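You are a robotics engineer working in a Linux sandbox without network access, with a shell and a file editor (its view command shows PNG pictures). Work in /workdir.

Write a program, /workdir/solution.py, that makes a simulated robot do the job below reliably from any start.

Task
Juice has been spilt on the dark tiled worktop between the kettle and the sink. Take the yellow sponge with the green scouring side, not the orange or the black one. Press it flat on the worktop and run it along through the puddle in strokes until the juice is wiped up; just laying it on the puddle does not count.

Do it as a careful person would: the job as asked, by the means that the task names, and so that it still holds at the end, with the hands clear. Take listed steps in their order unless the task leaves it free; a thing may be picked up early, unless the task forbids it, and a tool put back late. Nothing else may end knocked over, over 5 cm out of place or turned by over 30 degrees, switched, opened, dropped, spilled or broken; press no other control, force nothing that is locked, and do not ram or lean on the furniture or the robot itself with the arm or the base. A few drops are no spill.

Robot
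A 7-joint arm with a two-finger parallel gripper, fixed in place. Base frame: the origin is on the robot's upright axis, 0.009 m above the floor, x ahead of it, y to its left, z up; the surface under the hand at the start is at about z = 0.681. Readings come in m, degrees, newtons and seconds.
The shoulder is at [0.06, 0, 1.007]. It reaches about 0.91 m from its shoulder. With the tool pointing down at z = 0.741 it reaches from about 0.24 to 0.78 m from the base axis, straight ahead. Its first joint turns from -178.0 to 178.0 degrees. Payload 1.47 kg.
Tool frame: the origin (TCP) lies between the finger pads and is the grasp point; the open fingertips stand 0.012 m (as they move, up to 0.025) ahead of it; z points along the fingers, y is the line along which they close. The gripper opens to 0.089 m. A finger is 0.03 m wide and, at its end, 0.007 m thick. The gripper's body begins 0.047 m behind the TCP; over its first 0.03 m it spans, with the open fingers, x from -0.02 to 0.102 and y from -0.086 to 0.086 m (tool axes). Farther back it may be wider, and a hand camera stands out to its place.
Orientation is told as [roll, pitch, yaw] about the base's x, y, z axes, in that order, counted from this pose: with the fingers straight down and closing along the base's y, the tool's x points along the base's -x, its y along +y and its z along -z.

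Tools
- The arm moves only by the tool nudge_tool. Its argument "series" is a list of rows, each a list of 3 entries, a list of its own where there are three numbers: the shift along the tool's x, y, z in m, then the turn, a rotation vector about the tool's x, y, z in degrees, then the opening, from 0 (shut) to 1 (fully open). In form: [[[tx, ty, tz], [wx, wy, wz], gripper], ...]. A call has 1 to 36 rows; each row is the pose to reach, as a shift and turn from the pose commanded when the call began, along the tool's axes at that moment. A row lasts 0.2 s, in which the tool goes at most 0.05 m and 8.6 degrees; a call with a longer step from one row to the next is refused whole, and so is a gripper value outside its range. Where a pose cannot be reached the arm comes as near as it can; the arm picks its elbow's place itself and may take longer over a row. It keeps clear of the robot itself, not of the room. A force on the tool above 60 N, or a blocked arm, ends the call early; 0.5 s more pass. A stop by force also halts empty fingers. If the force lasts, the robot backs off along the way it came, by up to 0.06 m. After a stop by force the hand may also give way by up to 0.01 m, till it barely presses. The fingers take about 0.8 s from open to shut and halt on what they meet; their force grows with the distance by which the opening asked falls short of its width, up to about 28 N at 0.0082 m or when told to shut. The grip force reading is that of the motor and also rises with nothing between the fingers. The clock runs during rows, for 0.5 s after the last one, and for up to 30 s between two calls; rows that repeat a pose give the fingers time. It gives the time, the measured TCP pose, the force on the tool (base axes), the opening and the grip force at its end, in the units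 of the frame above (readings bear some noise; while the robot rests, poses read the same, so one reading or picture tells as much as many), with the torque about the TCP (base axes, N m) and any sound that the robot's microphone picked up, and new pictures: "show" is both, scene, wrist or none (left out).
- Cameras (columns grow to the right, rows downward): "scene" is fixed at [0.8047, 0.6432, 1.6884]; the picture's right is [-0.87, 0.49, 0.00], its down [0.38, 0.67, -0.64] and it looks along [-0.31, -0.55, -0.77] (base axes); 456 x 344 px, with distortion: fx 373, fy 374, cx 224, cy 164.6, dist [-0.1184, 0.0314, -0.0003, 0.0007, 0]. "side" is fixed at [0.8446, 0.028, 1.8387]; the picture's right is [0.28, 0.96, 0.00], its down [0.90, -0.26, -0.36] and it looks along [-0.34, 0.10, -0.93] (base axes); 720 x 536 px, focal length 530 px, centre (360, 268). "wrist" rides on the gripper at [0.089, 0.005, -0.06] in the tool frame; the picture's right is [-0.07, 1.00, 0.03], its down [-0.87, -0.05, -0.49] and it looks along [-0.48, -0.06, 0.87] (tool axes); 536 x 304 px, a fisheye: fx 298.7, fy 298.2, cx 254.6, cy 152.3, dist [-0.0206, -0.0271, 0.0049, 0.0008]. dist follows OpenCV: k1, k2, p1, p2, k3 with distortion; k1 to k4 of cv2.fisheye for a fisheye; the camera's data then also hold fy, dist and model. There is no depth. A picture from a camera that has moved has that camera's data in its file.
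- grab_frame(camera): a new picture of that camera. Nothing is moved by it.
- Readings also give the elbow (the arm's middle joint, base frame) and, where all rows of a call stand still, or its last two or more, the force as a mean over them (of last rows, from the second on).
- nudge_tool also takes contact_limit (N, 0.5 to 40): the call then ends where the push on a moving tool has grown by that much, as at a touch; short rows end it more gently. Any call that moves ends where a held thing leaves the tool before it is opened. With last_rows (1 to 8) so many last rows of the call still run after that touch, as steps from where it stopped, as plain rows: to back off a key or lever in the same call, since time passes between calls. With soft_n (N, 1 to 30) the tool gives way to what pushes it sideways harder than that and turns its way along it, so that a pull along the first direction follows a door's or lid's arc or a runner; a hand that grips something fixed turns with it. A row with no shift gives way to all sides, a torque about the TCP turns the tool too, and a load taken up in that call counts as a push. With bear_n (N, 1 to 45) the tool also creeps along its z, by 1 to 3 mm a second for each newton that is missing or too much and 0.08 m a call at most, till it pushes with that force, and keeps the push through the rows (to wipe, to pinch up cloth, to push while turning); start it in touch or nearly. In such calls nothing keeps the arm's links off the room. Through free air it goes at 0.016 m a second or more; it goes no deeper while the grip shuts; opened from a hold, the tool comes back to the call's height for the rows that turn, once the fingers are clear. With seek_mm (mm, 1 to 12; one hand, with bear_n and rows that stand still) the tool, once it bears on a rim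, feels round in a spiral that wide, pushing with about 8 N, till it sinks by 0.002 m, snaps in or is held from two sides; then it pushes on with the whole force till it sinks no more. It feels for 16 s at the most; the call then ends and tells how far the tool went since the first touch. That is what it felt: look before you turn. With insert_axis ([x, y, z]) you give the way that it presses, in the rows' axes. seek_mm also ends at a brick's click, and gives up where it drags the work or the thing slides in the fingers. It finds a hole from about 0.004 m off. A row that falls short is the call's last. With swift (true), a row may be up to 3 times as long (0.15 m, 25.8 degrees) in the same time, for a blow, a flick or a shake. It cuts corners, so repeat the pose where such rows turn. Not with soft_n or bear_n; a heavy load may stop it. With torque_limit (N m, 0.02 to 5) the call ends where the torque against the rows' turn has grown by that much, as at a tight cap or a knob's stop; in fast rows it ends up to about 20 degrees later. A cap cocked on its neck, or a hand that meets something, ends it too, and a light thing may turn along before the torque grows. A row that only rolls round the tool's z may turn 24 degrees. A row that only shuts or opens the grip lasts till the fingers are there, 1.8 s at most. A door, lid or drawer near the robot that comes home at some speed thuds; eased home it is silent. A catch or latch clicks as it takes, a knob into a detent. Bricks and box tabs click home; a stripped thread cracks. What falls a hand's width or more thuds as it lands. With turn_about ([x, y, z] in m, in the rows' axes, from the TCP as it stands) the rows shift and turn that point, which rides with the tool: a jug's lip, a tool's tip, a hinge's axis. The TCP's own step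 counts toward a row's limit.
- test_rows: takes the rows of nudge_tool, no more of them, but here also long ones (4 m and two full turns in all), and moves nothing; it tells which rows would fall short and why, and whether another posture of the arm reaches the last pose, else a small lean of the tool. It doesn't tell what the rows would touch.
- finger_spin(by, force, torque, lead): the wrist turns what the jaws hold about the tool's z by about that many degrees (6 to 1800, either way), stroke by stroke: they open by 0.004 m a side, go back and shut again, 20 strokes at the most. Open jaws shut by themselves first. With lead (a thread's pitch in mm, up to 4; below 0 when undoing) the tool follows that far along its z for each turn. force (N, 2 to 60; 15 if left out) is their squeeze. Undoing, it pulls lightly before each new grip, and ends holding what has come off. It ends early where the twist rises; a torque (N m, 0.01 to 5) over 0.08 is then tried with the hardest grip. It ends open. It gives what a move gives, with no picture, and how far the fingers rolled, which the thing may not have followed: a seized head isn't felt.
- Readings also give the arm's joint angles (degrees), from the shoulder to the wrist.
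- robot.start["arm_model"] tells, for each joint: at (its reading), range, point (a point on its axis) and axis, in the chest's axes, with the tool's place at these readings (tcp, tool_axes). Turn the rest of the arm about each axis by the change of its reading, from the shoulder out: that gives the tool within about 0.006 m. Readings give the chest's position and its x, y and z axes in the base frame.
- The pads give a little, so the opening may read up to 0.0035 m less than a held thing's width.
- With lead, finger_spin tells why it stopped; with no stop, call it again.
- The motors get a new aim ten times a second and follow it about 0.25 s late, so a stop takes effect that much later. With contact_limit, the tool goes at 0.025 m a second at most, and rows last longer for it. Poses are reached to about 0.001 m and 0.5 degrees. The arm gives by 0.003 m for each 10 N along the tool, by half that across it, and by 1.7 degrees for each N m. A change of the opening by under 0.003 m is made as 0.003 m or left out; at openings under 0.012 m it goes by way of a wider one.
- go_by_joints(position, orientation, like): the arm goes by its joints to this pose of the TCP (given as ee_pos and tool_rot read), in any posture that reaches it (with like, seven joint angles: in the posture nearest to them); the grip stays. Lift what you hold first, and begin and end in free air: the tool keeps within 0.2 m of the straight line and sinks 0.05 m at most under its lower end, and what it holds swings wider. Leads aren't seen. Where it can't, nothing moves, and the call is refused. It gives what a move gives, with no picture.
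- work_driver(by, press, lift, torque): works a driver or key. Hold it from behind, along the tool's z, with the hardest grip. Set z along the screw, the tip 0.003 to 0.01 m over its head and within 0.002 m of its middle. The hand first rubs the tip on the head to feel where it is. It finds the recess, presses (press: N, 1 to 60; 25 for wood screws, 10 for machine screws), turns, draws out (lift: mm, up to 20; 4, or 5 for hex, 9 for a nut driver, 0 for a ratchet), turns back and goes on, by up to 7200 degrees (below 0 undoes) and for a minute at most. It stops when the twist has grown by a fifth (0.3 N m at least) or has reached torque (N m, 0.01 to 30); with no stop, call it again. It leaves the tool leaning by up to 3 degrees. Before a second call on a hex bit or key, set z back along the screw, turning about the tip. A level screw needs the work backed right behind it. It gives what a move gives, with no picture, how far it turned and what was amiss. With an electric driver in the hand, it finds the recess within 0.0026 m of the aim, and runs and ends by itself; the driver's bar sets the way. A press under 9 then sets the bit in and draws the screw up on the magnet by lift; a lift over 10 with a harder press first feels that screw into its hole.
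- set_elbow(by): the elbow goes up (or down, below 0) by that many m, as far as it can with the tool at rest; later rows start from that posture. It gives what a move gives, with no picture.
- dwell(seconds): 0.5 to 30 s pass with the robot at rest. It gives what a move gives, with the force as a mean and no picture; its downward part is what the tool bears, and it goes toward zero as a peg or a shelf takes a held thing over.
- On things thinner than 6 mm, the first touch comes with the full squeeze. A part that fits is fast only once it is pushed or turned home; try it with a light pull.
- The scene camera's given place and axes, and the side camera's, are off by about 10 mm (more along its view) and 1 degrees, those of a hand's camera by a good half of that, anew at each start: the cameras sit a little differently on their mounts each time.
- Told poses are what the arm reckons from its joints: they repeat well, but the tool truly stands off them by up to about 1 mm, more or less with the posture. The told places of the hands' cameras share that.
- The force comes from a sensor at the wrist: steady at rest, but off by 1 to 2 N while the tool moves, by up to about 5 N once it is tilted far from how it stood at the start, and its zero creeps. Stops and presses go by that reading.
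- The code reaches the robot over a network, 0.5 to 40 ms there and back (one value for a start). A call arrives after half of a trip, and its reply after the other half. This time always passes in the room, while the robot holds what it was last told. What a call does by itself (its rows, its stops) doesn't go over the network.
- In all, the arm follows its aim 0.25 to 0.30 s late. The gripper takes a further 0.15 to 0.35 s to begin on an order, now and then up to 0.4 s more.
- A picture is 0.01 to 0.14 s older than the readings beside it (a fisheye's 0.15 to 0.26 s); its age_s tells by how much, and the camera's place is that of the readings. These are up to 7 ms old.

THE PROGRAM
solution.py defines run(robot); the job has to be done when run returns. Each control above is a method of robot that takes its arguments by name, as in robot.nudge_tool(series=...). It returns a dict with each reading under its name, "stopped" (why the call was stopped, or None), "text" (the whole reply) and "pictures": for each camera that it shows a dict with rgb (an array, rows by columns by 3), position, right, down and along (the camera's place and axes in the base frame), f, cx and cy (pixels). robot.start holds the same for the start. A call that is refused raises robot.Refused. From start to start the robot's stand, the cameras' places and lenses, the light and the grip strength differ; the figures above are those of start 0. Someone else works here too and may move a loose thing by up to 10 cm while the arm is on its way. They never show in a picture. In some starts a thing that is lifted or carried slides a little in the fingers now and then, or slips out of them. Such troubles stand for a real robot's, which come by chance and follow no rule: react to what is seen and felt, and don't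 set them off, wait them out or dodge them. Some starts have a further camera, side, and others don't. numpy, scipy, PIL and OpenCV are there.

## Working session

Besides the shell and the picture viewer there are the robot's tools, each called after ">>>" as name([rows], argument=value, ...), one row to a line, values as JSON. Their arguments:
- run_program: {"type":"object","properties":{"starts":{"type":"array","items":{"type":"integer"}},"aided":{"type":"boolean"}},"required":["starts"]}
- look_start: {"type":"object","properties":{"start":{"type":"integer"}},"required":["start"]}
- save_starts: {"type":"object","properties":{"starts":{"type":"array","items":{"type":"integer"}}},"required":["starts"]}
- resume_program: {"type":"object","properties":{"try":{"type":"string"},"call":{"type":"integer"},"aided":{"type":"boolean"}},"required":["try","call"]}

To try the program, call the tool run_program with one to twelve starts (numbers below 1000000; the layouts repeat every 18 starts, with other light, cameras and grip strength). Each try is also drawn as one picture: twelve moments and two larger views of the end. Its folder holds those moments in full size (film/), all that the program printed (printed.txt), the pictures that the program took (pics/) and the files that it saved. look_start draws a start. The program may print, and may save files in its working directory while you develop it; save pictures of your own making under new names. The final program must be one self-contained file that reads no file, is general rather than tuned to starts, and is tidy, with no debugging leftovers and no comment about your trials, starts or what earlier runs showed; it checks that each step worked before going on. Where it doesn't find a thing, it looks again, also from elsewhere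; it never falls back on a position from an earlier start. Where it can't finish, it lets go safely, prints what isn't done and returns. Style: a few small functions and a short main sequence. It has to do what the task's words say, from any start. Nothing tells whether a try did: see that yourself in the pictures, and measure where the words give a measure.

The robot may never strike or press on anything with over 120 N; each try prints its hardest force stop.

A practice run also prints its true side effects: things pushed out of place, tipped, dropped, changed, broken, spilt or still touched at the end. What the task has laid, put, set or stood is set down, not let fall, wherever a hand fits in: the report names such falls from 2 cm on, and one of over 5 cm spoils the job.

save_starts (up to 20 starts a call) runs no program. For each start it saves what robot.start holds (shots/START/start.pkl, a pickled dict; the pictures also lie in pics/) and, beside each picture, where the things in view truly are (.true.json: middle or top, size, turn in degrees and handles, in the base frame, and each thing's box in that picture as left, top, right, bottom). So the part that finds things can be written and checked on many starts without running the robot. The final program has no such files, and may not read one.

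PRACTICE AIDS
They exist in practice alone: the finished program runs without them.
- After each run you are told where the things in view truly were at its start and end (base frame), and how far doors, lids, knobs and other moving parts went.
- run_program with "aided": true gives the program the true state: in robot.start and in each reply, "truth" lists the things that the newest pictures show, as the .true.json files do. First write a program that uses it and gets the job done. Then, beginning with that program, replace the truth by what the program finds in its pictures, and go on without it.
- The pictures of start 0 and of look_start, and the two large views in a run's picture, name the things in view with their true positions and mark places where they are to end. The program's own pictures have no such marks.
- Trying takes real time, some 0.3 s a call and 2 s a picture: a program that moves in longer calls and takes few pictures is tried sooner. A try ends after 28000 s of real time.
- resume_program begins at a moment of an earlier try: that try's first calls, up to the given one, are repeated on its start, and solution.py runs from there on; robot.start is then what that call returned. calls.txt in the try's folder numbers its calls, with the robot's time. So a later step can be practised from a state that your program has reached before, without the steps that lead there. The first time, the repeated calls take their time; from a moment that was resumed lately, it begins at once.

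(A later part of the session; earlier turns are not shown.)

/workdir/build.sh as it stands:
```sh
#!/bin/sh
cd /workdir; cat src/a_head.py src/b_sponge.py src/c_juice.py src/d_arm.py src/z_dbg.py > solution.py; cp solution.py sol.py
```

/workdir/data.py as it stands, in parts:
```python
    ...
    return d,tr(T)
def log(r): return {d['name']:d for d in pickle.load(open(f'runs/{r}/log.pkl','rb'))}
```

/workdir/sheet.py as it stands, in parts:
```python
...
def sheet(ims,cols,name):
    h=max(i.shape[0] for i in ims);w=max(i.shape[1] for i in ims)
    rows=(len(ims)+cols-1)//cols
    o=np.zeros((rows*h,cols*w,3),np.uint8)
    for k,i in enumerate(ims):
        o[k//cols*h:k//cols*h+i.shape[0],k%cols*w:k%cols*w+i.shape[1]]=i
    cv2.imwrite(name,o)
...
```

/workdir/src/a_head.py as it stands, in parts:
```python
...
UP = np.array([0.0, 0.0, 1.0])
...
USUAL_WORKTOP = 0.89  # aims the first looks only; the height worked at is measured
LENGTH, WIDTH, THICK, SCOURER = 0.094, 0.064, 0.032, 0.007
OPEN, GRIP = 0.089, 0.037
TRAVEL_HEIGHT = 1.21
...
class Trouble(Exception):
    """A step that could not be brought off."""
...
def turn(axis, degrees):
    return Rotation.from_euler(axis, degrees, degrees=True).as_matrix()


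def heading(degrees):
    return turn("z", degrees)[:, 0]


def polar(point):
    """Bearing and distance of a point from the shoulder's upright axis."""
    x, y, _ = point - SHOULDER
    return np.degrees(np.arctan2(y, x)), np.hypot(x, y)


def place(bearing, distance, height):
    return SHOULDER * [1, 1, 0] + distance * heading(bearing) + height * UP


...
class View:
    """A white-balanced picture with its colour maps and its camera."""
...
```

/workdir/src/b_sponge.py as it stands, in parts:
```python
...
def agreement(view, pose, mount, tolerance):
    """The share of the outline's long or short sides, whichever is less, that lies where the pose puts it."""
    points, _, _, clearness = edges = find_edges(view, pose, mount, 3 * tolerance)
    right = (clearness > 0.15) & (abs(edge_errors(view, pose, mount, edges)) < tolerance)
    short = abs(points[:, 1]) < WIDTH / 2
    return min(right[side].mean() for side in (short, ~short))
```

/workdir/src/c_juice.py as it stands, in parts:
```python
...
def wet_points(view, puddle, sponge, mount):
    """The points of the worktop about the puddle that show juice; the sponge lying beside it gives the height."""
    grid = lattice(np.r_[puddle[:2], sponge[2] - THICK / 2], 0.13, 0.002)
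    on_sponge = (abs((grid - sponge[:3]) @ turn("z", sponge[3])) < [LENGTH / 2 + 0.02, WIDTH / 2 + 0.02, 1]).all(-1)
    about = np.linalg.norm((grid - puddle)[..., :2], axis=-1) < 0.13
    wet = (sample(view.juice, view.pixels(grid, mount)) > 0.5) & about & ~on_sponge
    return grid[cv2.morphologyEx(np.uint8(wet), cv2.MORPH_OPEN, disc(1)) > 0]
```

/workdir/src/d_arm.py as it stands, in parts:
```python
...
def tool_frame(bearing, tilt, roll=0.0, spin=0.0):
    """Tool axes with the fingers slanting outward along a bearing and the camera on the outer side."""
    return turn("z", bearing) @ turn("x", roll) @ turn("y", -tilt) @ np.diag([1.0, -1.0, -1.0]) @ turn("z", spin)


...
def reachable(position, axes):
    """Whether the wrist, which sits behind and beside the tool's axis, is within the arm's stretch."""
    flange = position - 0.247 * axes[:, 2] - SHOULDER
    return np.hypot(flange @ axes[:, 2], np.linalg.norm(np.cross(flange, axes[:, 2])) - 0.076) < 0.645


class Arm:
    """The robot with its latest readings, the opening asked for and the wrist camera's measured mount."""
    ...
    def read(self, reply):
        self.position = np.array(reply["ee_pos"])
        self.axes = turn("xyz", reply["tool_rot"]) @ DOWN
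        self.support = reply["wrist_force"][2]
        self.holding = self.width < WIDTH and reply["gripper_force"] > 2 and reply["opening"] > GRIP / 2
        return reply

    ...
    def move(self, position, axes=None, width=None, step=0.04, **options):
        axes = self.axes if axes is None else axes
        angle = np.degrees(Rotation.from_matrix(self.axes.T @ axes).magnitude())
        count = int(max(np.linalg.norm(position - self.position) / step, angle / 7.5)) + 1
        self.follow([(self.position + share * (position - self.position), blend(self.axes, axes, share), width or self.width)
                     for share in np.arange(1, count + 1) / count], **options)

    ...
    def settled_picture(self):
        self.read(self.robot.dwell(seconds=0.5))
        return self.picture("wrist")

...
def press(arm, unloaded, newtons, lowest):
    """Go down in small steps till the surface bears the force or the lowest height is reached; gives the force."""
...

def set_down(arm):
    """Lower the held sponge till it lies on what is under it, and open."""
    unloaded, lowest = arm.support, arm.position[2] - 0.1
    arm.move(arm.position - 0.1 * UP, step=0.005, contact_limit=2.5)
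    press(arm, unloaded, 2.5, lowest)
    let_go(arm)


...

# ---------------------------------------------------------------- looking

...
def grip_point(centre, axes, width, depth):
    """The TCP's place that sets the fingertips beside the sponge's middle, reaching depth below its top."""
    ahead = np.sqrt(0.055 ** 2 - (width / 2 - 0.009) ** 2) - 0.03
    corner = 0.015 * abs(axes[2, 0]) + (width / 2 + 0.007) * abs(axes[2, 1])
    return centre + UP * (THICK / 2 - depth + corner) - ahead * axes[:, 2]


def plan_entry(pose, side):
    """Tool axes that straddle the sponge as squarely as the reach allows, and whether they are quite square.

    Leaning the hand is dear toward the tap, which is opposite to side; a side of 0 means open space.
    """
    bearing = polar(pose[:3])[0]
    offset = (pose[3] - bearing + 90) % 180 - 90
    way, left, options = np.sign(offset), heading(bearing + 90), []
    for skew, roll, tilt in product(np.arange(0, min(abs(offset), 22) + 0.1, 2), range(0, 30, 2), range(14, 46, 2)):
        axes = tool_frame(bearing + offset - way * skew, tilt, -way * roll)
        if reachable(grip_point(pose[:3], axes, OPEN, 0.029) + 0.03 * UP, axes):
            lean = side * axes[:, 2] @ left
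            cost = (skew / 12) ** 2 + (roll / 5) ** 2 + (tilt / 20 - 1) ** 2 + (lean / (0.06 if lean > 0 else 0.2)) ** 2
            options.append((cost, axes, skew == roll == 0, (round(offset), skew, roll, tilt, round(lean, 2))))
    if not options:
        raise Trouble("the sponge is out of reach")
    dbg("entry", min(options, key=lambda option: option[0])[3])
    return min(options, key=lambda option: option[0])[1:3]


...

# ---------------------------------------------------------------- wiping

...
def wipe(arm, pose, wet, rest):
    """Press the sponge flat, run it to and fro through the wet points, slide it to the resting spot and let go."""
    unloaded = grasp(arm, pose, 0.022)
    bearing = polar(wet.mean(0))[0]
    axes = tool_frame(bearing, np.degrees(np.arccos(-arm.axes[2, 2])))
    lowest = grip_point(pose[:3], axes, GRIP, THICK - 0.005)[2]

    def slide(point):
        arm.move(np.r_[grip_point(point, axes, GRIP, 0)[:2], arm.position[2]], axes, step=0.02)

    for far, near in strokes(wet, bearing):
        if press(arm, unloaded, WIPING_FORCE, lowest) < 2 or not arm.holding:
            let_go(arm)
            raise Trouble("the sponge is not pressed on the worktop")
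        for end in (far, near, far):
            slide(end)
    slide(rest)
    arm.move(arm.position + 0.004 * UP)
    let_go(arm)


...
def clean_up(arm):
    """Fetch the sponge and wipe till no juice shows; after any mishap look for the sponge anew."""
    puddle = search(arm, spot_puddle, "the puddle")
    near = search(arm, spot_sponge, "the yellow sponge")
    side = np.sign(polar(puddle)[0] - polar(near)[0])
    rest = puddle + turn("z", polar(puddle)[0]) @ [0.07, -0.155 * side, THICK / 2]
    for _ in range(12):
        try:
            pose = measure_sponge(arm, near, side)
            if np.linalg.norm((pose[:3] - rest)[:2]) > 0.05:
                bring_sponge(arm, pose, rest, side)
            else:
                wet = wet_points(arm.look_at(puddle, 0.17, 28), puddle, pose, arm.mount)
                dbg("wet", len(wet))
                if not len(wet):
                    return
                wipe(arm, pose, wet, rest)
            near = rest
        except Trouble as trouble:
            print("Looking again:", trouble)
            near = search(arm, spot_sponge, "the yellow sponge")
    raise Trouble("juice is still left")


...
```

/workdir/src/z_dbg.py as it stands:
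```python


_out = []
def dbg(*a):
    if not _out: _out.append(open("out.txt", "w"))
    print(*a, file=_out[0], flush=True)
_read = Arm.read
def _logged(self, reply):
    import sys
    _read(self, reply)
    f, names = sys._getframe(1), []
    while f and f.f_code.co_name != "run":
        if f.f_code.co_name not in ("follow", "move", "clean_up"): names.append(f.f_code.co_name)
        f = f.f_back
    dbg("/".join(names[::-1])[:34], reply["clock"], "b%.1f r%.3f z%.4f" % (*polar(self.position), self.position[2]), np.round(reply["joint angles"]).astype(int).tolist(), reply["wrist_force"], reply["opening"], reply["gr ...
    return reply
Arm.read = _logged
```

View /workdir/v1.png

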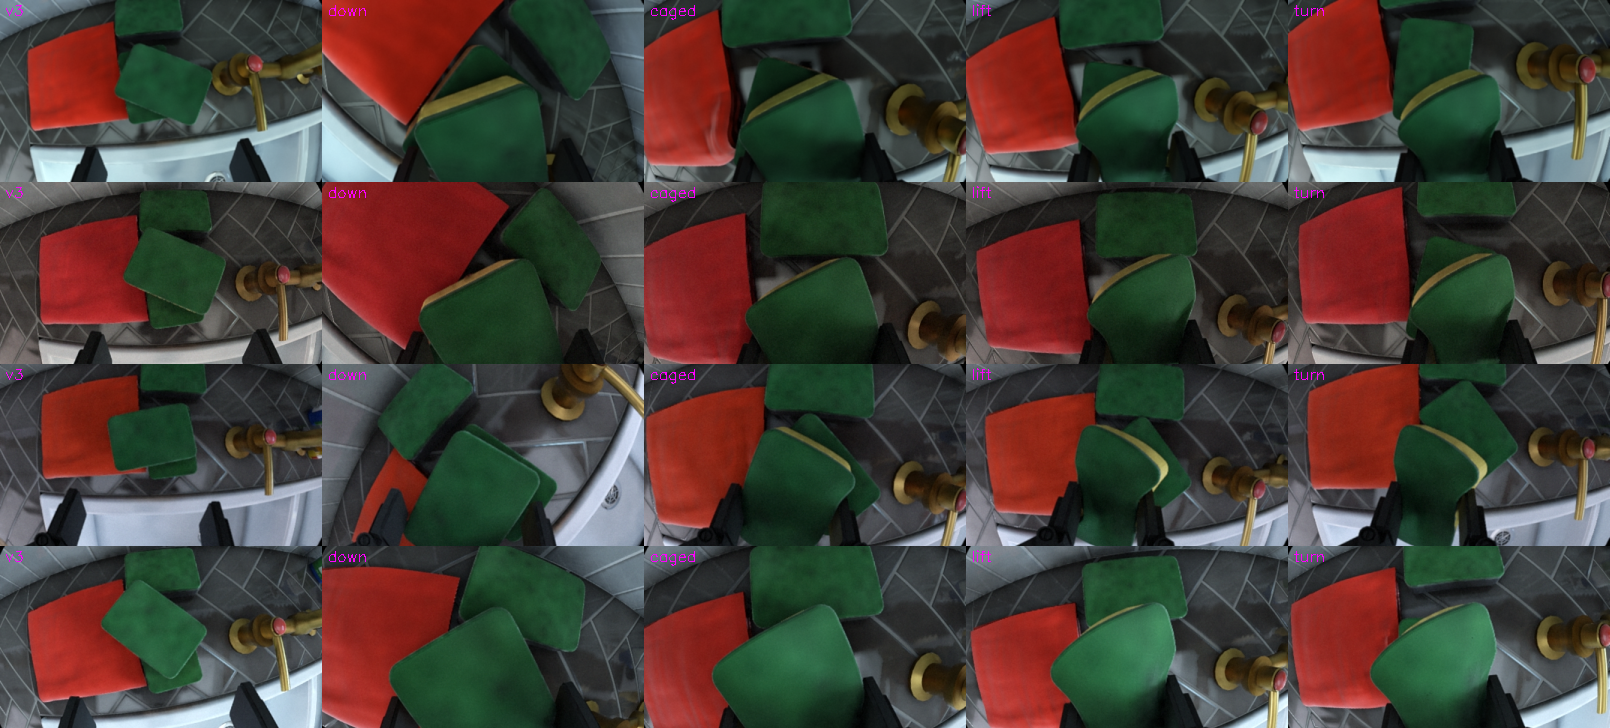

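```bash
cd /workdir && python - <<'EOF'
s=open('src/d_arm.py').read()
a=s.index('def set_down(arm)'); b=s.index('# ---------------------------------------------------------------- looking')
s=s[:a]+'''def lower(arm):
    """Lower the held sponge till it lies on what is under it."""
    unloaded, lowest = arm.support, arm.position[2] - 0.1
    arm.move(arm.position - 0.1 * UP, step=0.005, contact_limit=2.5)
    press(arm, unloaded, 2.5, lowest)


def let_go(arm, axes=None):
    """Open, turn the jaws to the axes in which they stand free of the sponge, and rise."""
    arm.move(arm.position, width=OPEN)
    arm.move(arm.position + 0.004 * UP, axes)
    arm.move(arm.position + 0.04 * UP, step=0.02)


def withdraw(arm):
    """Put down what is held and bring the hand up and in, over the height of the tap."""
    if arm.holding:
        lower(arm)
    if arm.width < WIDTH or arm.position[2] < USUAL_WORKTOP + 0.08:
        let_go(arm)
    bearing, distance = polar(arm.position)
    arm.move(place(bearing, min(distance, 0.58), TRAVEL_HEIGHT), width=OPEN)


'''+s[b:]
a=s.index('def plan_entry'); b=s.index('# ---------------------------------------------------------------- wiping')
s=s[:a]+'''def plan_grip(pose, side):
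    """Tool axes that straddle the sponge as squarely as the reach allows.

    The hand should hardly lean toward the tap, which is opposite to side; a side of 0 means open space.
    """
    bearing = polar(pose[:3])[0]
    offset = (pose[3] - bearing + 90) % 180 - 90
    way, left, options = np.sign(offset), heading(bearing + 90), []
    for skew, roll, tilt in product(np.arange(0, min(abs(offset), 22) + 0.1, 2), range(0, 30, 2), range(14, 46, 2)):
        axes = tool_frame(bearing + offset - way * skew, tilt, -way * roll)
        if reachable(grip_point(pose[:3], axes, OPEN, 0.0), axes):
            lean = side * axes[:, 2] @ left
            cost = (skew / 12) ** 2 + (roll / 4) ** 2 + (tilt / 20 - 1) ** 2 + (lean / (0.06 if lean > 0 else 0.25)) ** 2
            options.append((cost, axes, (round(offset), int(skew), roll, tilt, round(float(lean), 2))))
    if not options:
        raise Trouble("the sponge is out of reach")
    dbg("entry", min(options, key=lambda option: option[0])[2])
    return min(options, key=lambda option: option[0])[1]


def grasp(arm, pose, depth, side=0):
    """Take the sponge by its long sides, more lightly the more the jaws slant. Gives the free hand's force reading."""
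    centre, axes = pose[:3], plan_grip(pose, side)
    widths = np.linspace(WIDTH + 0.008, GRIP + 0.055 * abs(axes[2, 1]), 3)
    points = [grip_point(centre, axes, width, depth) for width in widths]
    arm.move(grip_point(centre, axes, OPEN, -0.016) - 0.015 * heading(polar(centre)[0]), axes)
    check = agreement(arm.settled_picture(), pose, arm.mount, 4)
    dbg("check", check)
    if check < 0.25:
        raise Trouble("the sponge moved before it was taken")
    unloaded = arm.support
    arm.move(grip_point(centre, axes, OPEN, -0.003), axes)
    arm.move(points[0], axes, step=0.01, contact_limit=4)
    if arm.position[2] > points[0][2] + 0.008:
        raise Trouble("the fingers met something beside the sponge")
    for point, width in zip(points, widths):
        arm.move(point, axes, width)
    arm.move(arm.position)
    if not arm.holding:
        raise Trouble("the fingers closed on nothing")
    return unloaded


def bring_sponge(arm, pose, rest, side):
    """Carry the sponge low, round the back of the sink, and lay it at the resting spot, pointing outward."""
    grasp(arm, pose, 0.029, side)
    taken, (start, distance), end = arm.axes, polar(arm.position), polar(rest)[0]
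    slant, height = np.degrees(np.arctan2(taken[1, 2], taken[0, 2])), arm.position[2] + 0.03
    laid = turn("z", end - slant - ((pose[3] - slant + 90) % 180 - 90)) @ taken
    path = [(place(start, distance, height), taken)]
    path += [(place(bearing, distance, height), turn("z", bearing - slant) @ taken) for bearing in np.linspace(start, end, 4)[1:]]
    for position, axes in path + [(np.r_[grip_point(rest, laid, GRIP, 0)[:2], height], laid)]:
        arm.move(position, axes, step=0.02)
        if not arm.holding:
            raise Trouble("the sponge slipped out of the fingers")
    lower(arm)
    let_go(arm, tool_frame(end, 25))


'''+s[b:]
s=s.replace('grasp(arm, pose, 0.022)','grasp(arm, pose, 0.018)').replace('''self.width < WIDTH and reply["gripper_force"] > 2 and reply["opening"] > GRIP / 2''','''self.width < WIDTH and reply["gripper_force"] > 0.8''')
s=s.replace('''    slide(rest)
    arm.move(arm.position + 0.004 * UP)
''','''    slide(rest)
    arm.move(arm.position + 0.005 * UP)
''')
open('src/d_arm.py','w').write(s)
s=open('src/c_juice.py').read()
s=s.replace('0.13','0.15').replace('[LENGTH / 2 + 0.02, WIDTH / 2 + 0.02, 1]','[LENGTH / 2 + 0.008, WIDTH / 2 + 0.008, 1]')
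open('src/c_juice.py','w').write(s)
s=open('src/z_dbg.py').read()
s+='''
def _truth(r):
    o = []
    for t in r.get("truth") or []:
        if t["name"] == "sponge":
            k = np.array(t["corners"])[:, :2]; l = max([k[1] - k[0], k[2] - k[1]], key=np.linalg.norm)
            o.append((t["centre"], round(t["top_z"] - t["centre"][2], 3), round(np.degrees(np.arctan2(l[1], l[0])) % 180)))
    return o
_log = []
def _pic(self, camera, name=None):
    import pickle, sys
    r = self.robot.grab_frame(camera=camera)
    name = name or sys._getframe(2).f_code.co_name
    _log.append(dict(name=name, cam=r["pictures"][camera], truth=_truth(r), clock=r["clock"], mount=self.mount))
    pickle.dump(_log, open("log.pkl", "wb"))
    dbg("   pic", len(_log) - 1, camera, _truth(r)[:2])
    return View(r["pictures"][camera])
Arm.picture = _pic
_move = Arm.move
def _watched(self, *a, **k):
    import sys
    who = sys._getframe(1).f_code.co_name
    try:
        _move(self, *a, **k)
    finally:
        if WATCH and (who in ("bring_sponge", "lower") or (who == "let_go" and "step" in k)):
            _pic(self, "wrist", who)
Arm.move = _watched
WATCH = True
'''
s=s.replace('("follow", "move", "clean_up")','("follow", "move", "clean_up", "_watched")')
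open('src/z_dbg.py','w').write(s)
EOF
./build.sh; python -c "import solution"
```

```text
(no output)
```

>>> run_program(starts=[0,3,6,15], aided=true)

```text
start 0: the program crashed; ended at 1 s after 2 calls; force stops 0; side effects: sponge yellow was laid on the spill, not wiped over it; picture: runs/008_start0/film.png
truly, at the start (base frame, m): sponge middle [0.834, 0.006, 0.928]; tap spout middle [0.759, -0.158, 1.138], turned to -14.0 degrees (shut 0.0, open 60.0)
truly, at the end (base frame, m): sponge middle [0.834, 0.006, 0.928]; tap spout middle [0.759, -0.158, 1.138], turned to -14.0 degrees (shut 0.0, open 60.0)
truly, parts that move: tap spout turns from 0 (shut) to 60 (open) degrees: -14 at the start, -14 to -14 on the way, -14 at the end
Traceback (most recent call last):
  File "solution.py", line 496, in run
    clean_up(arm)
    ~~~~~~~~^^^^^
  File "solution.py", line 471, in clean_up
    puddle = search(arm, spot_puddle, "the puddle")
  File "solution.py", line 336, in search
    for hint in chain(hints, sweep):
                ~~~~~^^^^^^^^^^^^^^
  File "solution.py", line 334, in <genexpr>
    hints = (spot(arm.picture(camera), np.zeros(6)) for camera in arm.robot.start["pictures"] if camera != "wrist")
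                  ~~~~~~~~~~~^^^^^^^^
  File "solution.py", line 534, in _pic
    _log.append(dict(name=name, cam=r["pictures"][camera], truth=_truth(r), clock=r["clock"], mount=self.mount))
                                                                                  ~^^^^^^^^^
KeyError: 'clock'

start 3: the program crashed; ended at 1 s after 2 calls; force stops 0; side effects: sponge yellow was laid on the spill, not wiped over it; picture: runs/008_start3/film.png
truly, at the start (base frame, m): sponge middle [0.491, -0.704, 0.943]; teaspoon middle [0.494, -0.095, 0.745], turned -53.0 degrees; teaspoon middle [0.533, -0.064, 0.745], turned -53.0 degrees
truly, at the end (base frame, m): sponge middle [0.491, -0.704, 0.943]
Traceback (most recent call last):
  File "solution.py", line 496, in run
    clean_up(arm)
    ~~~~~~~~^^^^^
  File "solution.py", line 471, in clean_up
    puddle = search(arm, spot_puddle, "the puddle")
  File "solution.py", line 336, in search
    for hint in chain(hints, sweep):
                ~~~~~^^^^^^^^^^^^^^
  File "solution.py", line 334, in <genexpr>
    hints = (spot(arm.picture(camera), np.zeros(6)) for camera in arm.robot.start["pictures"] if camera != "wrist")
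                  ~~~~~~~~~~~^^^^^^^^
  File "solution.py", line 534, in _pic
    _log.append(dict(name=name, cam=r["pictures"][camera], truth=_truth(r), clock=r["clock"], mount=self.mount))
                                                                                  ~^^^^^^^^^
KeyError: 'clock'

start 6: the program crashed; ended at 1 s after 2 calls; force stops 0; side effects: sponge yellow was laid on the spill, not wiped over it; picture: runs/008_start6/film.png
truly, at the start (base frame, m): sponge middle [0.632, -0.577, 0.931]
truly, at the end (base frame, m): sponge middle [0.632, -0.577, 0.931]
Traceback (most recent call last):
  File "solution.py", line 496, in run
    clean_up(arm)
    ~~~~~~~~^^^^^
  File "solution.py", line 471, in clean_up
    puddle = search(arm, spot_puddle, "the puddle")
  File "solution.py", line 336, in search
    for hint in chain(hints, sweep):
                ~~~~~^^^^^^^^^^^^^^
  File "solution.py", line 334, in <genexpr>
    hints = (spot(arm.picture(camera), np.zeros(6)) for camera in arm.robot.start["pictures"] if camera != "wrist")
                  ~~~~~~~~~~~^^^^^^^^
  File "solution.py", line 534, in _pic
    _log.append(dict(name=name, cam=r["pictures"][camera], truth=_truth(r), clock=r["clock"], mount=self.mount))
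                                                                                  ~^^^^^^^^^
KeyError: 'clock'

start 15: the program crashed; ended at 1 s after 2 calls; force stops 0; side effects: sponge yellow was laid on the spill, not wiped over it; picture: runs/008_start15/film.png
truly, at the start (base frame, m): sponge middle [0.656, -0.566, 0.939]; tap spout middle [0.448, -0.643, 1.148], turned to -14.0 degrees (shut 0.0, open 60.0)
truly, at the end (base frame, m): sponge middle [0.656, -0.566, 0.939]; tap spout middle [0.448, -0.643, 1.148], turned to -14.0 degrees (shut 0.0, open 60.0)
truly, parts that move: tap spout turns from 0 (shut) to 60 (open) degrees: -14 at the start, -14 to -14 on the way, -14 at the end
Traceback (most recent call last):
  File "solution.py", line 496, in run
    clean_up(arm)
    ~~~~~~~~^^^^^
  File "solution.py", line 471, in clean_up
    puddle = search(arm, spot_puddle, "the puddle")
  File "solution.py", line 336, in search
    for hint in chain(hints, sweep):
                ~~~~~^^^^^^^^^^^^^^
  File "solution.py", line 334, in <genexpr>
    hints = (spot(arm.picture(camera), np.zeros(6)) for camera in arm.robot.start["pictures"] if camera != "wrist")
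                  ~~~~~~~~~~~^^^^^^^^
  File "solution.py", line 534, in _pic
    _log.append(dict(name=name, cam=r["pictures"][camera], truth=_truth(r), clock=r["clock"], mount=self.mount))
                                                                                  ~^^^^^^^^^
KeyError: 'clock'
```

```bash
cd /workdir && sed -i 's/clock=r\["clock"\], //' src/z_dbg.py && ./build.sh
```

```text
(no output)
```

>>> run_program(starts=[6], aided=true)

```text
start 6: the program ran to its end; ended at 389 s after 360 calls; force stops 0; side effects: sponge yellow was laid on the spill, not wiped over it; picture: runs/009_start6/film.png
truly, at the start (base frame, m): sponge middle [0.632, -0.577, 0.931]
truly, at the end (base frame, m): sponge middle [0.766, -0.205, 0.9]
truly, parts that move: tap spout turns from 0 (shut) to 60 (open) degrees: -14 at the start, -14 to -14 on the way, -14 at the end; hot tap lever turns from 0 (shut) to 90 (open) degrees: 0 at the start, 0 to 0 on the way, 0 at the end; cold tap lever turns from 0 (shut) to 90 (open) degrees: 0 at the start, 0 to 0 on the way, 0 at the end; soap dispenser pump slides from 0 (shut) to 13 (open) mm: -0 at the start, -0 to -0 on the way, -0 at the end; china cupboard right drawer slides from 0 (shut) to 390 (open) mm: 46.1 at the start, 46.1 to 46.1 on the way, 46.1 at the end
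Looking again: the sponge moved before it was taken
Looking again: the sponge moved before it was taken
Looking again: the sponge moved before it was taken
Looking again: the sponge moved before it was taken
Looking again: the sponge moved before it was taken
Looking again: the sponge moved before it was taken
Looking again: the sponge moved before it was taken
Looking again: the sponge moved before it was taken
Looking again: the sponge moved before it was taken
Looking again: the sponge moved before it was taken
Looking again: the sponge moved before it was taken
The juice is not wiped up: juice is still left
```

```bash
cd /workdir && head -90 runs/009_start6/out.txt | cut -c1-170; cat > vl.py <<'EOF'
import pickle,cv2,sys,numpy as np
from sheet import sheet
def vl(runs,sel,out='v1.png',scale=0.6,cols=5):
    ims=[]
    for r in runs:
        L=pickle.load(open(f'runs/{r}/log.pkl','rb'))
        idx=sel(L) if callable(sel) else sel
        for i in idx:
            if i>=len(L): continue
            im=L[i]['cam']['rgb'][:,:,::-1]; s=scale*304/im.shape[0]
            im=cv2.resize(im,None,fx=s,fy=s,interpolation=cv2.INTER_AREA); cv2.putText(im,f"{r[4:]} {i} {L[i]['name']}",(5,15),0,0.45,(255,0,255),1); ims.append(im)
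    sheet(ims,cols,out)
EOF
python -c "
from vl import vl
vl(['009_start6'],range(0,25))"
```

```text
__init__ 0.0 b-7.7 r0.392 z1.1023 [-92, -44, 55, 109, 35, 98, 139] [0.0, 0.0, 0.0] 0.0887 0.1  
search/withdraw 1.3 b-7.6 r0.392 z1.2104 [-99, -34, 57, 85, 30, 112, 145] [-0.1, -0.3, 0.1] 0.0887 0.1  
   pic 0 scene [([0.632, -0.577, 0.931], 0.016, 21)]
search/swing 5.0 b-3.4 r0.450 z1.2097 [-4, -34, 0, 126, 0, 45, 0] [0.0, -0.3, 0.2] 0.0887 0.1  
search/swing 5.8 b-3.4 r0.450 z1.2097 [-4, -34, 0, 126, 0, 45, 0] [-0.1, -0.2, 0.2] 0.0887 0.0  
search/settled_picture 6.8 b-3.4 r0.450 z1.2097 [-4, -34, 0, 126, 0, 45, 0] [0.0, -0.4, 0.3] 0.0887 0.2  
   pic 1 wrist [([0.632, -0.577, 0.931], 0.016, 21)]
search/withdraw 7.7 b-3.4 r0.450 z1.2106 [-4, -34, 0, 126, 0, 45, 0] [-0.1, -0.4, 0.1] 0.0887 0.1  
   pic 2 scene [([0.632, -0.577, 0.931], 0.016, 21)]
search/swing 10.1 b-45.9 r0.584 z1.2102 [-45, -8, -1, 104, 0, 41, 0] [0.3, -0.3, 0.0] 0.0887 0.0  
search/swing 11.0 b-45.9 r0.584 z1.2103 [-45, -8, -1, 104, 0, 41, 0] [0.2, -0.3, 0.2] 0.0887 0.0  
search/settled_picture 12.0 b-45.9 r0.584 z1.2103 [-45, -8, -1, 104, 0, 41, 0] [0.2, -0.3, 0.0] 0.0887 0.0  
   pic 3 wrist [([0.632, -0.577, 0.931], 0.016, 21), ([0.623, -0.566, 0.899], 0.016, 143)]
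measure_sponge/look_at 14.3 b-45.1 r0.678 z1.0858 [-44, 12, -1, 101, 0, 25, 0] [0.3, 0.0, 0.2] 0.0887 0.1  
measure_sponge/look_at/settled_pic 15.3 b-45.1 r0.678 z1.0856 [-44, 12, -1, 101, 0, 25, 0] [0.1, -0.1, 0.2] 0.0887 0.0  
   pic 4 wrist [([0.632, -0.577, 0.931], 0.016, 21), ([0.623, -0.566, 0.899], 0.016, 143)]
measure_sponge/look_at 17.6 b-40.7 r0.765 z1.0080 [-26, 45, -11, 60, -36, 55, -10] [0.1, -0.1, -0.1] 0.0887 0.0  
measure_sponge/look_at/settled_pic 18.6 b-40.7 r0.765 z1.0074 [-26, 45, -11, 60, -36, 55, -10] [0.4, 0.1, 0.3] 0.0887 0.1  
   pic 5 wrist [([0.632, -0.577, 0.931], 0.016, 21), ([0.623, -0.566, 0.899], 0.016, 143)]
measure_sponge/look_at 21.0 b-43.6 r0.730 z1.0225 [-42, 26, 0, 91, -35, 25, -51] [1.0, 0.2, -0.3] 0.0887 0.2  
measure_sponge/look_at/settled_pic 22.0 b-43.7 r0.731 z1.0234 [-42, 26, 0, 91, -35, 25, -51] [0.0, -0.3, 0.0] 0.0887 0.1  
   pic 6 wrist [([0.632, -0.577, 0.931], 0.016, 21), ([0.623, -0.566, 0.899], 0.016, 143)]
measure_sponge/look_at 25.0 b-45.6 r0.748 z1.0273 [-45, 31, 0, 79, 1, 35, -1] [-0.2, 0.2, -0.1] 0.0887 0.1  
measure_sponge/look_at/settled_pic 26.1 b-45.6 r0.748 z1.0274 [-45, 31, 0, 79, 1, 35, -1] [-0.1, 0.2, 0.0] 0.0887 0.0  
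   pic 7 wrist [([0.632, -0.577, 0.931], 0.016, 21), ([0.623, -0.566, 0.899], 0.016, 143)]
fit 0.49 [0.6326, -0.5791, 0.9301, 21.424, 0.0059, -0.0052] [-0.0012, 0.0021, 0.0058, 0.0042, -0.0049, 0.0001] [0.83, 0.89, 0.85, 0.92]
entry (67, 22, 16, 24, 0.11)
bring_sponge/grasp 28.4 b-45.4 r0.794 z0.9930 [-52, 51, 12, 48, -2, 53, -49] [-0.1, 0.2, 0.2] 0.0887 0.0  
bring_sponge/grasp/settled_picture 29.4 b-45.4 r0.794 z0.9932 [-52, 51, 12, 48, -2, 53, -49] [-0.2, -0.1, -0.1] 0.0887 0.0  
   pic 8 wrist [([0.632, -0.577, 0.931], 0.016, 21), ([0.623, -0.566, 0.899], 0.016, 143)]
check 0.3333333333333333
bring_sponge/grasp 31.0 b-45.5 r0.810 z0.9802 [-50, 62, 11, 31, -3, 60, -49] [-0.3, 0.3, 0.0] 0.0887 0.0  
bring_sponge/grasp 33.6 b-45.5 r0.806 z0.9491 [-52, 57, 11, 46, -2, 51, -50] [0.0, 0.2, 0.1] 0.0887 0.0  
bring_sponge/grasp 34.9 b-45.5 r0.806 z0.9517 [-52, 57, 11, 45, -3, 51, -49] [0.1, -0.2, 0.8] 0.0725 1.4  
bring_sponge/grasp 36.2 b-45.5 r0.804 z0.9513 [-52, 56, 11, 47, -2, 50, -50] [0.1, 0.2, 2.0] 0.0635 2.6  
bring_sponge/grasp 37.5 b-45.5 r0.804 z0.9520 [-52, 56, 11, 47, -2, 50, -50] [0.4, 0.1, 2.4] 0.0545 4.2  
bring_sponge/grasp 38.3 b-45.5 r0.804 z0.9520 [-52, 56, 11, 47, -2, 50, -50] [0.1, 0.0, 2.4] 0.0545 4.0  
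bring_sponge 39.4 b-45.5 r0.804 z0.9805 [-52, 56, 11, 41, -2, 55, -50] [0.2, 0.0, 0.1] 0.0536 2.7  
   pic 9 wrist [([0.631, -0.582, 0.952], 0.025, 11), ([0.622, -0.567, 0.899], 0.016, 138)]
bring_sponge 41.4 b-35.9 r0.804 z0.9826 [-39, 54, 6, 44, -6, 53, -33] [0.1, -1.0, -0.3] 0.0536 2.2  
   pic 10 wrist [([0.718, -0.48, 0.953], 0.025, 7), ([0.622, -0.567, 0.899], 0.016, 138)]
bring_sponge 43.4 b-26.0 r0.806 z0.9827 [-29, 55, 8, 44, -8, 53, -32] [0.3, -0.4, 0.0] 0.0536 2.8  
   pic 11 wrist [([0.792, -0.361, 0.953], 0.025, 17), ([0.622, -0.567, 0.899], 0.016, 138)]
bring_sponge 45.5 b-16.3 r0.803 z0.9817 [-20, 55, 9, 44, -9, 54, -32] [0.2, 0.0, 0.1] 0.0536 2.7  
   pic 12 wrist [([0.84, -0.231, 0.952], 0.025, 27), ([0.622, -0.567, 0.899], 0.016, 138)]
bring_sponge 47.7 b-15.6 r0.730 z0.9830 [-4, 44, -9, 58, -21, 64, 33] [0.2, 0.1, 0.3] 0.0536 2.3  
   pic 13 wrist [([0.763, -0.207, 0.953], 0.025, 153), ([0.622, -0.567, 0.899], 0.016, 138)]
bring_sponge/lower 51.1 b-15.6 r0.729 z0.9234 [-3, 46, -10, 65, -22, 56, 36] [0.0, 0.3, 1.9] 0.0539 3.3 stopped in row 14: the force on the tool changed by as much as was
   pic 14 wrist [([0.763, -0.207, 0.9], 0.018, 154), ([0.622, -0.567, 0.899], 0.016, 138)]
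bring_sponge/lower/press 52.0 b-15.6 r0.729 z0.9220 [-3, 46, -10, 66, -22, 56, 36] [-0.1, 0.2, 2.7] 0.0539 3.6  
bring_sponge/lower/press 52.7 b-15.6 r0.729 z0.9211 [-3, 46, -10, 66, -22, 56, 36] [-0.2, 0.3, 3.6] 0.0539 3.8  
bring_sponge/let_go 54.1 b-15.6 r0.729 z0.9186 [-3, 46, -10, 65, -22, 57, 36] [0.5, 0.0, 0.3] 0.0887 0.0  
bring_sponge/let_go 55.4 b-15.5 r0.729 z0.9224 [-21, 37, 7, 82, -7, 36, 5] [0.1, 0.4, -0.2] 0.0887 0.1  
bring_sponge/let_go 56.6 b-15.6 r0.729 z0.9624 [-21, 35, 7, 79, -7, 42, 5] [0.2, 0.0, -0.4] 0.0887 0.0  
   pic 15 wrist [([0.766, -0.205, 0.9], 0.015, 156), ([0.622, -0.567, 0.899], 0.016, 138)]
measure_sponge/look_at 58.2 b-16.3 r0.588 z1.0690 [-25, -4, 9, 124, 2, 18, -1] [-0.1, -0.6, -0.5] 0.0887 0.1  
measure_sponge/look_at/settled_pic 59.2 b-16.3 r0.589 z1.0693 [-25, -4, 9, 124, 2, 18, -1] [-0.1, -0.1, 0.0] 0.0887 0.1  
   pic 16 wrist [([0.766, -0.205, 0.9], 0.015, 156), ([0.622, -0.567, 0.899], 0.016, 138)]
measure_sponge/look_at 61.6 b-10.9 r0.673 z1.0074 [-10, 24, 11, 91, -56, 54, 5] [0.1, -0.2, 0.0] 0.0887 0.1  
measure_sponge/look_at/settled_pic 62.6 b-10.9 r0.672 z1.0075 [-10, 24, 11, 91, -56, 54, 5] [0.2, -0.1, 0.1] 0.0887 0.2  
   pic 17 wrist [([0.766, -0.205, 0.9], 0.015, 156)]
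measure_sponge/look_at 65.1 b-14.2 r0.654 z0.9919 [-26, 14, 13, 111, -54, 19, -33] [0.2, -0.4, 0.0] 0.0887 0.1  
measure_sponge/look_at/settled_pic 66.1 b-14.2 r0.654 z0.9914 [-26, 14, 13, 111, -54, 19, -33] [-0.5, -0.2, -0.4] 0.0887 0.1  
   pic 18 wrist [([0.766, -0.205, 0.9], 0.015, 156), ([0.622, -0.567, 0.899], 0.016, 138)]
measure_sponge/look_at 69.1 b-16.3 r0.672 z0.9962 [-33, 18, 18, 105, -11, 23, 8] [-0.4, 0.2, 0.5] 0.0887 0.1  
measure_sponge/look_at/settled_pic 70.1 b-16.4 r0.671 z0.9960 [-33, 18, 18, 105, -11, 23, 8] [0.0, 0.2, 0.1] 0.0887 0.0  
   pic 19 wrist [([0.766, -0.205, 0.9], 0.015, 156), ([0.622, -0.567, 0.899], 0.016, 138)]
fit 0.45 [0.7659, -0.2051, 0.899, 155.4663, 0.0065, 0.0033] [-0.0016, 0.0024, 0.005, 0.0063, -0.0035, 0.0011] [0.89, 1.0, 0.96, 0.75]
look_at 72.0 b-4.1 r0.569 z1.0407 [-30, -2, 26, 117, 1, 36, -1] [-0.2, 0.2, 0.3] 0.0887 0.0  
look_at/settled_picture 73.0 b-4.2 r0.569 z1.0405 [-30, -2, 26, 117, 1, 36, -1] [-0.1, 0.0, 0.2] 0.0887 0.1  
   pic 20 wrist [([0.766, -0.205, 0.9], 0.015, 156)]
wet 3858
entry (-8, 0, 0, 20, 0.0)
wipe/grasp 75.7 b-16.1 r0.716 z0.9476 [-25, 37, 14, 76, -15, 49, 17] [-0.3, 0.3, 0.3] 0.0887 0.1  
wipe/grasp/settled_picture 76.7 b-16.1 r0.716 z0.9476 [-25, 37, 14, 76, -15, 49, 17] [-0.4, 0.1, 0.3] 0.0887 0.0  
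   pic 21 wrist [([0.766, -0.205, 0.9], 0.015, 156), ([0.622, -0.567, 0.899], 0.016, 138)]
check 0.0
search/withdraw/let_go 77.5 b-16.1 r0.716 z0.9476 [-25, 37, 14, 76, -15, 49, 17] [-0.3, 0.0, 0.4] 0.0887 0.1  
search/withdraw/let_go 79.1 b-16.1 r0.716 z0.9508 [-27, 37, 16, 75, -17, 50, 18] [-0.4, 0.7, 0.1] 0.0887 0.1  
search/withdraw/let_go 80.2 b-16.1 r0.716 z0.9907 [-26, 36, 16, 70, -16, 56, 17] [-0.4, 0.0, -0.2] 0.0887 0.1  
   pic 22 wrist [([0.766, -0.205, 0.9], 0.015, 156), ([0.622, -0.567, 0.899], 0.016, 138)]
search/withdraw 82.4 b-16.1 r0.580 z1.2112 [-30, 10, 17, 72, -7, 80, 12] [-0.2, 0.4, -0.1] 0.0887 0.0  
   pic 23 scene [([0.766, -0.205, 0.9], 0.015, 156)]
search/swing 84.2 b-15.0 r0.515 z1.2098 [-15, -21, 0, 116, 0, 42, 0] [-0.2, 0.3, 0.3] 0.0887 0.0  
search/swing 85.0 b-15.0 r0.515 z1.2099 [-15, -21, 0, 116, 0, 42, 0] [0.0, 0.0, 0.1] 0.0887 0.0  
search/settled_picture 86.0 b-15.0 r0.515 z1.2098 [-15, -21, 0, 116, 0, 42, 0] [-0.1, 0.0, 0.1] 0.0887 0.0  
   pic 24 wrist [([0.766, -0.205, 0.9], 0.015, 156)]
measure_sponge/look_at 87.7 b-16.0 r0.579 z1.0856 [-15, -7, -1, 124, 0, 21, 0] [-0.3, 0.5, 0.5] 0.0887 0.0  
measure_sponge/look_at/settled_pic 88.7 b-16.0 r0.578 z1.0860 [-15, -7, -1, 124, 0, 21, 0] [-0.2, 0.3, 0.4] 0.0887 0.1  
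   pic 25 wrist [([0.766, -0.205, 0.9], 0.015, 156), ([0.622, -0.567, 0.899], 0.016, 138)]
```

View /workdir/v1.png

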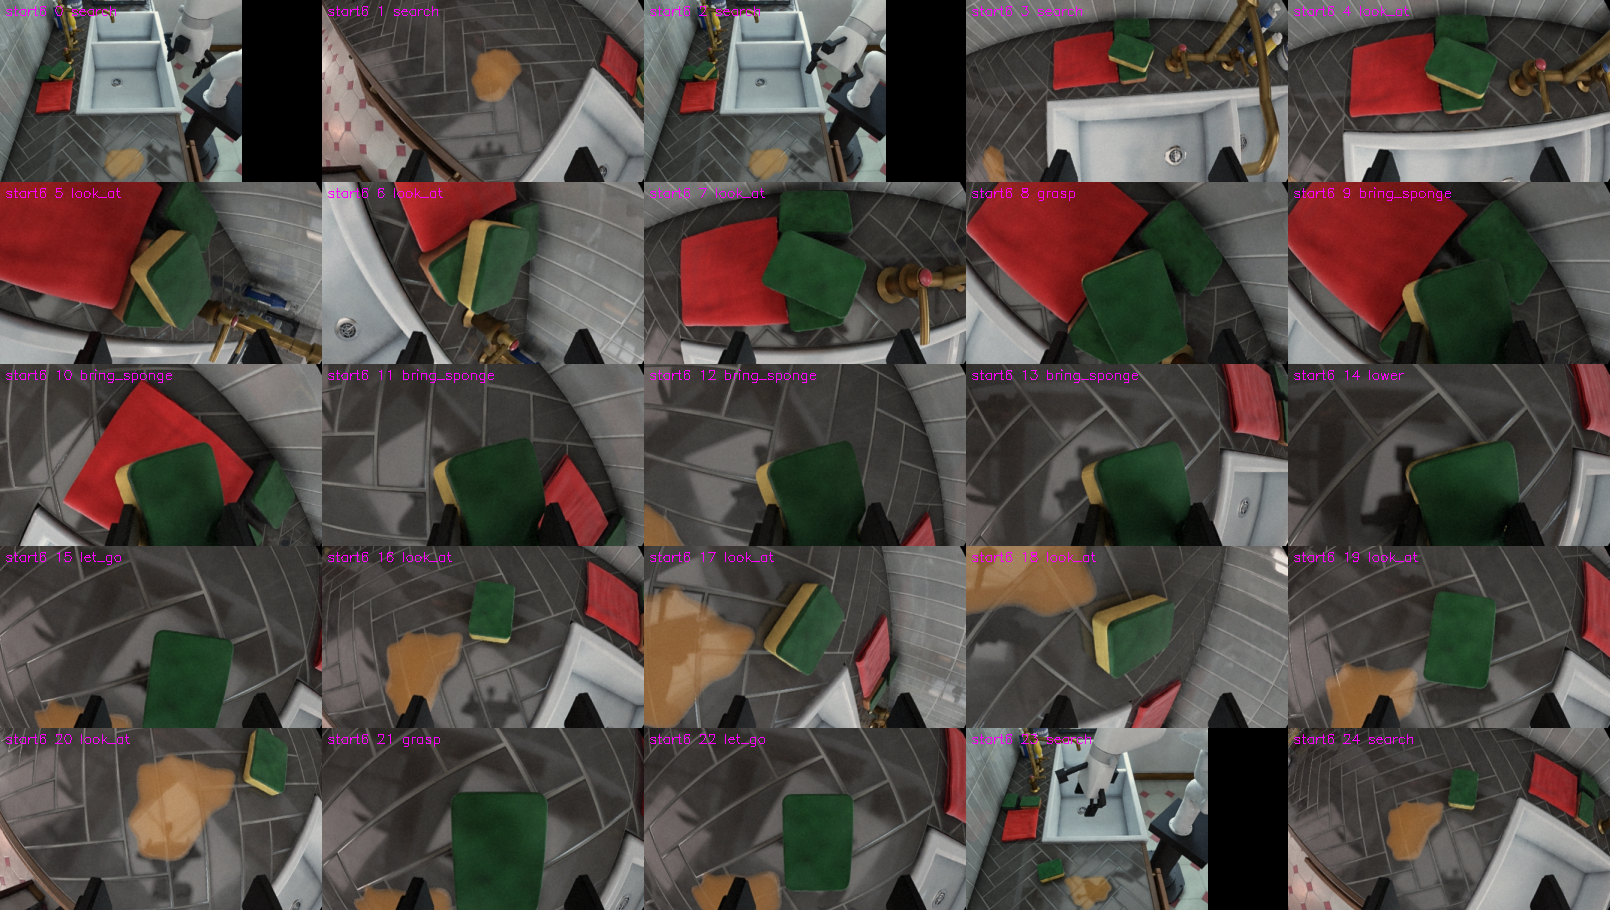

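```bash
cd /workdir && python - <<'EOF'
s=open('src/d_arm.py').read()
s=s.replace('''grip_point(centre, axes, OPEN, -0.016) - 0.015 * heading(polar(centre)[0]), axes)''','''grip_point(centre, axes, OPEN, -0.05) - 0.03 * heading(polar(centre)[0]), axes)''')
s=s.replace('''    arm.move(grip_point(centre, axes, OPEN, -0.003), axes)
''','''    arm.move(grip_point(centre, axes, OPEN, -0.005), axes, step=0.02)
''')
s=s.replace("for _ in range(12):\n        try:","for _ in range(10):\n        try:")
open('src/d_arm.py','w').write(s)
EOF
./build.sh
```

```text
(no output)
```

>>> run_program(starts=[0,3,15,7], aided=true)

```text
start 0: the program ran to its end; ended at 149 s after 116 calls; force stops 0; side effects: none; picture: runs/010_start0/film.png
truly, at the start (base frame, m): sponge middle [0.834, 0.006, 0.928]; tap spout middle [0.759, -0.158, 1.138], turned to -14.0 degrees (shut 0.0, open 60.0)
truly, at the end (base frame, m): sponge middle [0.675, 0.375, 0.897]
truly, parts that move: tap spout turns from 0 (shut) to 60 (open) degrees: -14 at the start, -14 to -14 on the way, -14 at the end; hot tap lever turns from 0 (shut) to 90 (open) degrees: 0 at the start, 0 to 0 on the way, 0 at the end; cold tap lever turns from 0 (shut) to 90 (open) degrees: 0 at the start, 0 to 0 on the way, 0 at the end; soap dispenser pump slides from 0 (shut) to 13 (open) mm: -0 at the start, -0 to -0 on the way, -0 at the end
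The juice is wiped up.

start 3: the program ran to its end; ended at 142 s after 118 calls; force stops 0; side effects: none; picture: runs/010_start3/film.png
truly, at the start (base frame, m): sponge middle [0.491, -0.704, 0.943]; teaspoon middle [0.494, -0.095, 0.745], turned -53.0 degrees; teaspoon middle [0.533, -0.064, 0.745], turned -53.0 degrees
truly, at the end (base frame, m): sponge middle [0.643, -0.387, 0.911]
truly, parts that move: tap spout turns from 0 (shut) to 60 (open) degrees: -14 at the start, -14 to -14 on the way, -14 at the end; hot tap lever turns from 0 (shut) to 90 (open) degrees: 0 at the start, 0 to 0 on the way, 0 at the end; cold tap lever turns from 0 (shut) to 90 (open) degrees: 0 at the start, 0 to 0 on the way, 0 at the end; soap dispenser pump slides from 0 (shut) to 13 (open) mm: -0 at the start, -0 to -0 on the way, -0 at the end; china cupboard right drawer slides from 0 (shut) to 390 (open) mm: 74.9 at the start, 74.9 to 74.9 on the way, 74.9 at the end
The juice is wiped up.

start 15: the program ran to its end; ended at 142 s after 119 calls; force stops 0; side effects: none; picture: runs/010_start15/film.png
truly, at the start (base frame, m): sponge middle [0.656, -0.566, 0.939]; tap spout middle [0.448, -0.643, 1.148], turned to -14.0 degrees (shut 0.0, open 60.0)
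truly, at the end (base frame, m): sponge middle [0.746, -0.187, 0.908]
truly, parts that move: tap spout turns from 0 (shut) to 60 (open) degrees: -14 at the start, -14 to -14 on the way, -14 at the end; hot tap lever turns from 0 (shut) to 90 (open) degrees: 0 at the start, 0 to 0 on the way, 0 at the end; cold tap lever turns from 0 (shut) to 90 (open) degrees: 0 at the start, 0 to 0 on the way, 0 at the end; soap dispenser pump slides from 0 (shut) to 13 (open) mm: -0 at the start, -0 to -0 on the way, -0 at the end; china cupboard right drawer slides from 0 (shut) to 390 (open) mm: 66.4 at the start, 66.4 to 66.4 on the way, 66.4 at the end
The juice is wiped up.

start 7: the program ran to its end; ended at 146 s after 118 calls; force stops 0; side effects: none; picture: runs/010_start7/film.png
truly, at the start (base frame, m): sponge middle [0.842, -0.208, 0.939]; tap spout middle [0.733, -0.361, 1.148], turned to -14.0 degrees (shut 0.0, open 60.0)
truly, at the end (base frame, m): sponge middle [0.723, 0.17, 0.907]
truly, parts that move: tap spout turns from 0 (shut) to 60 (open) degrees: -14 at the start, -14 to -14 on the way, -14 at the end; hot tap lever turns from 0 (shut) to 90 (open) degrees: 0 at the start, 0 to 0 on the way, 0 at the end; cold tap lever turns from 0 (shut) to 90 (open) degrees: 0 at the start, 0 to 0 on the way, 0 at the end; soap dispenser pump slides from 0 (shut) to 13 (open) mm: -0 at the start, -0 to -0 on the way, -0 at the end
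The juice is wiped up.
```

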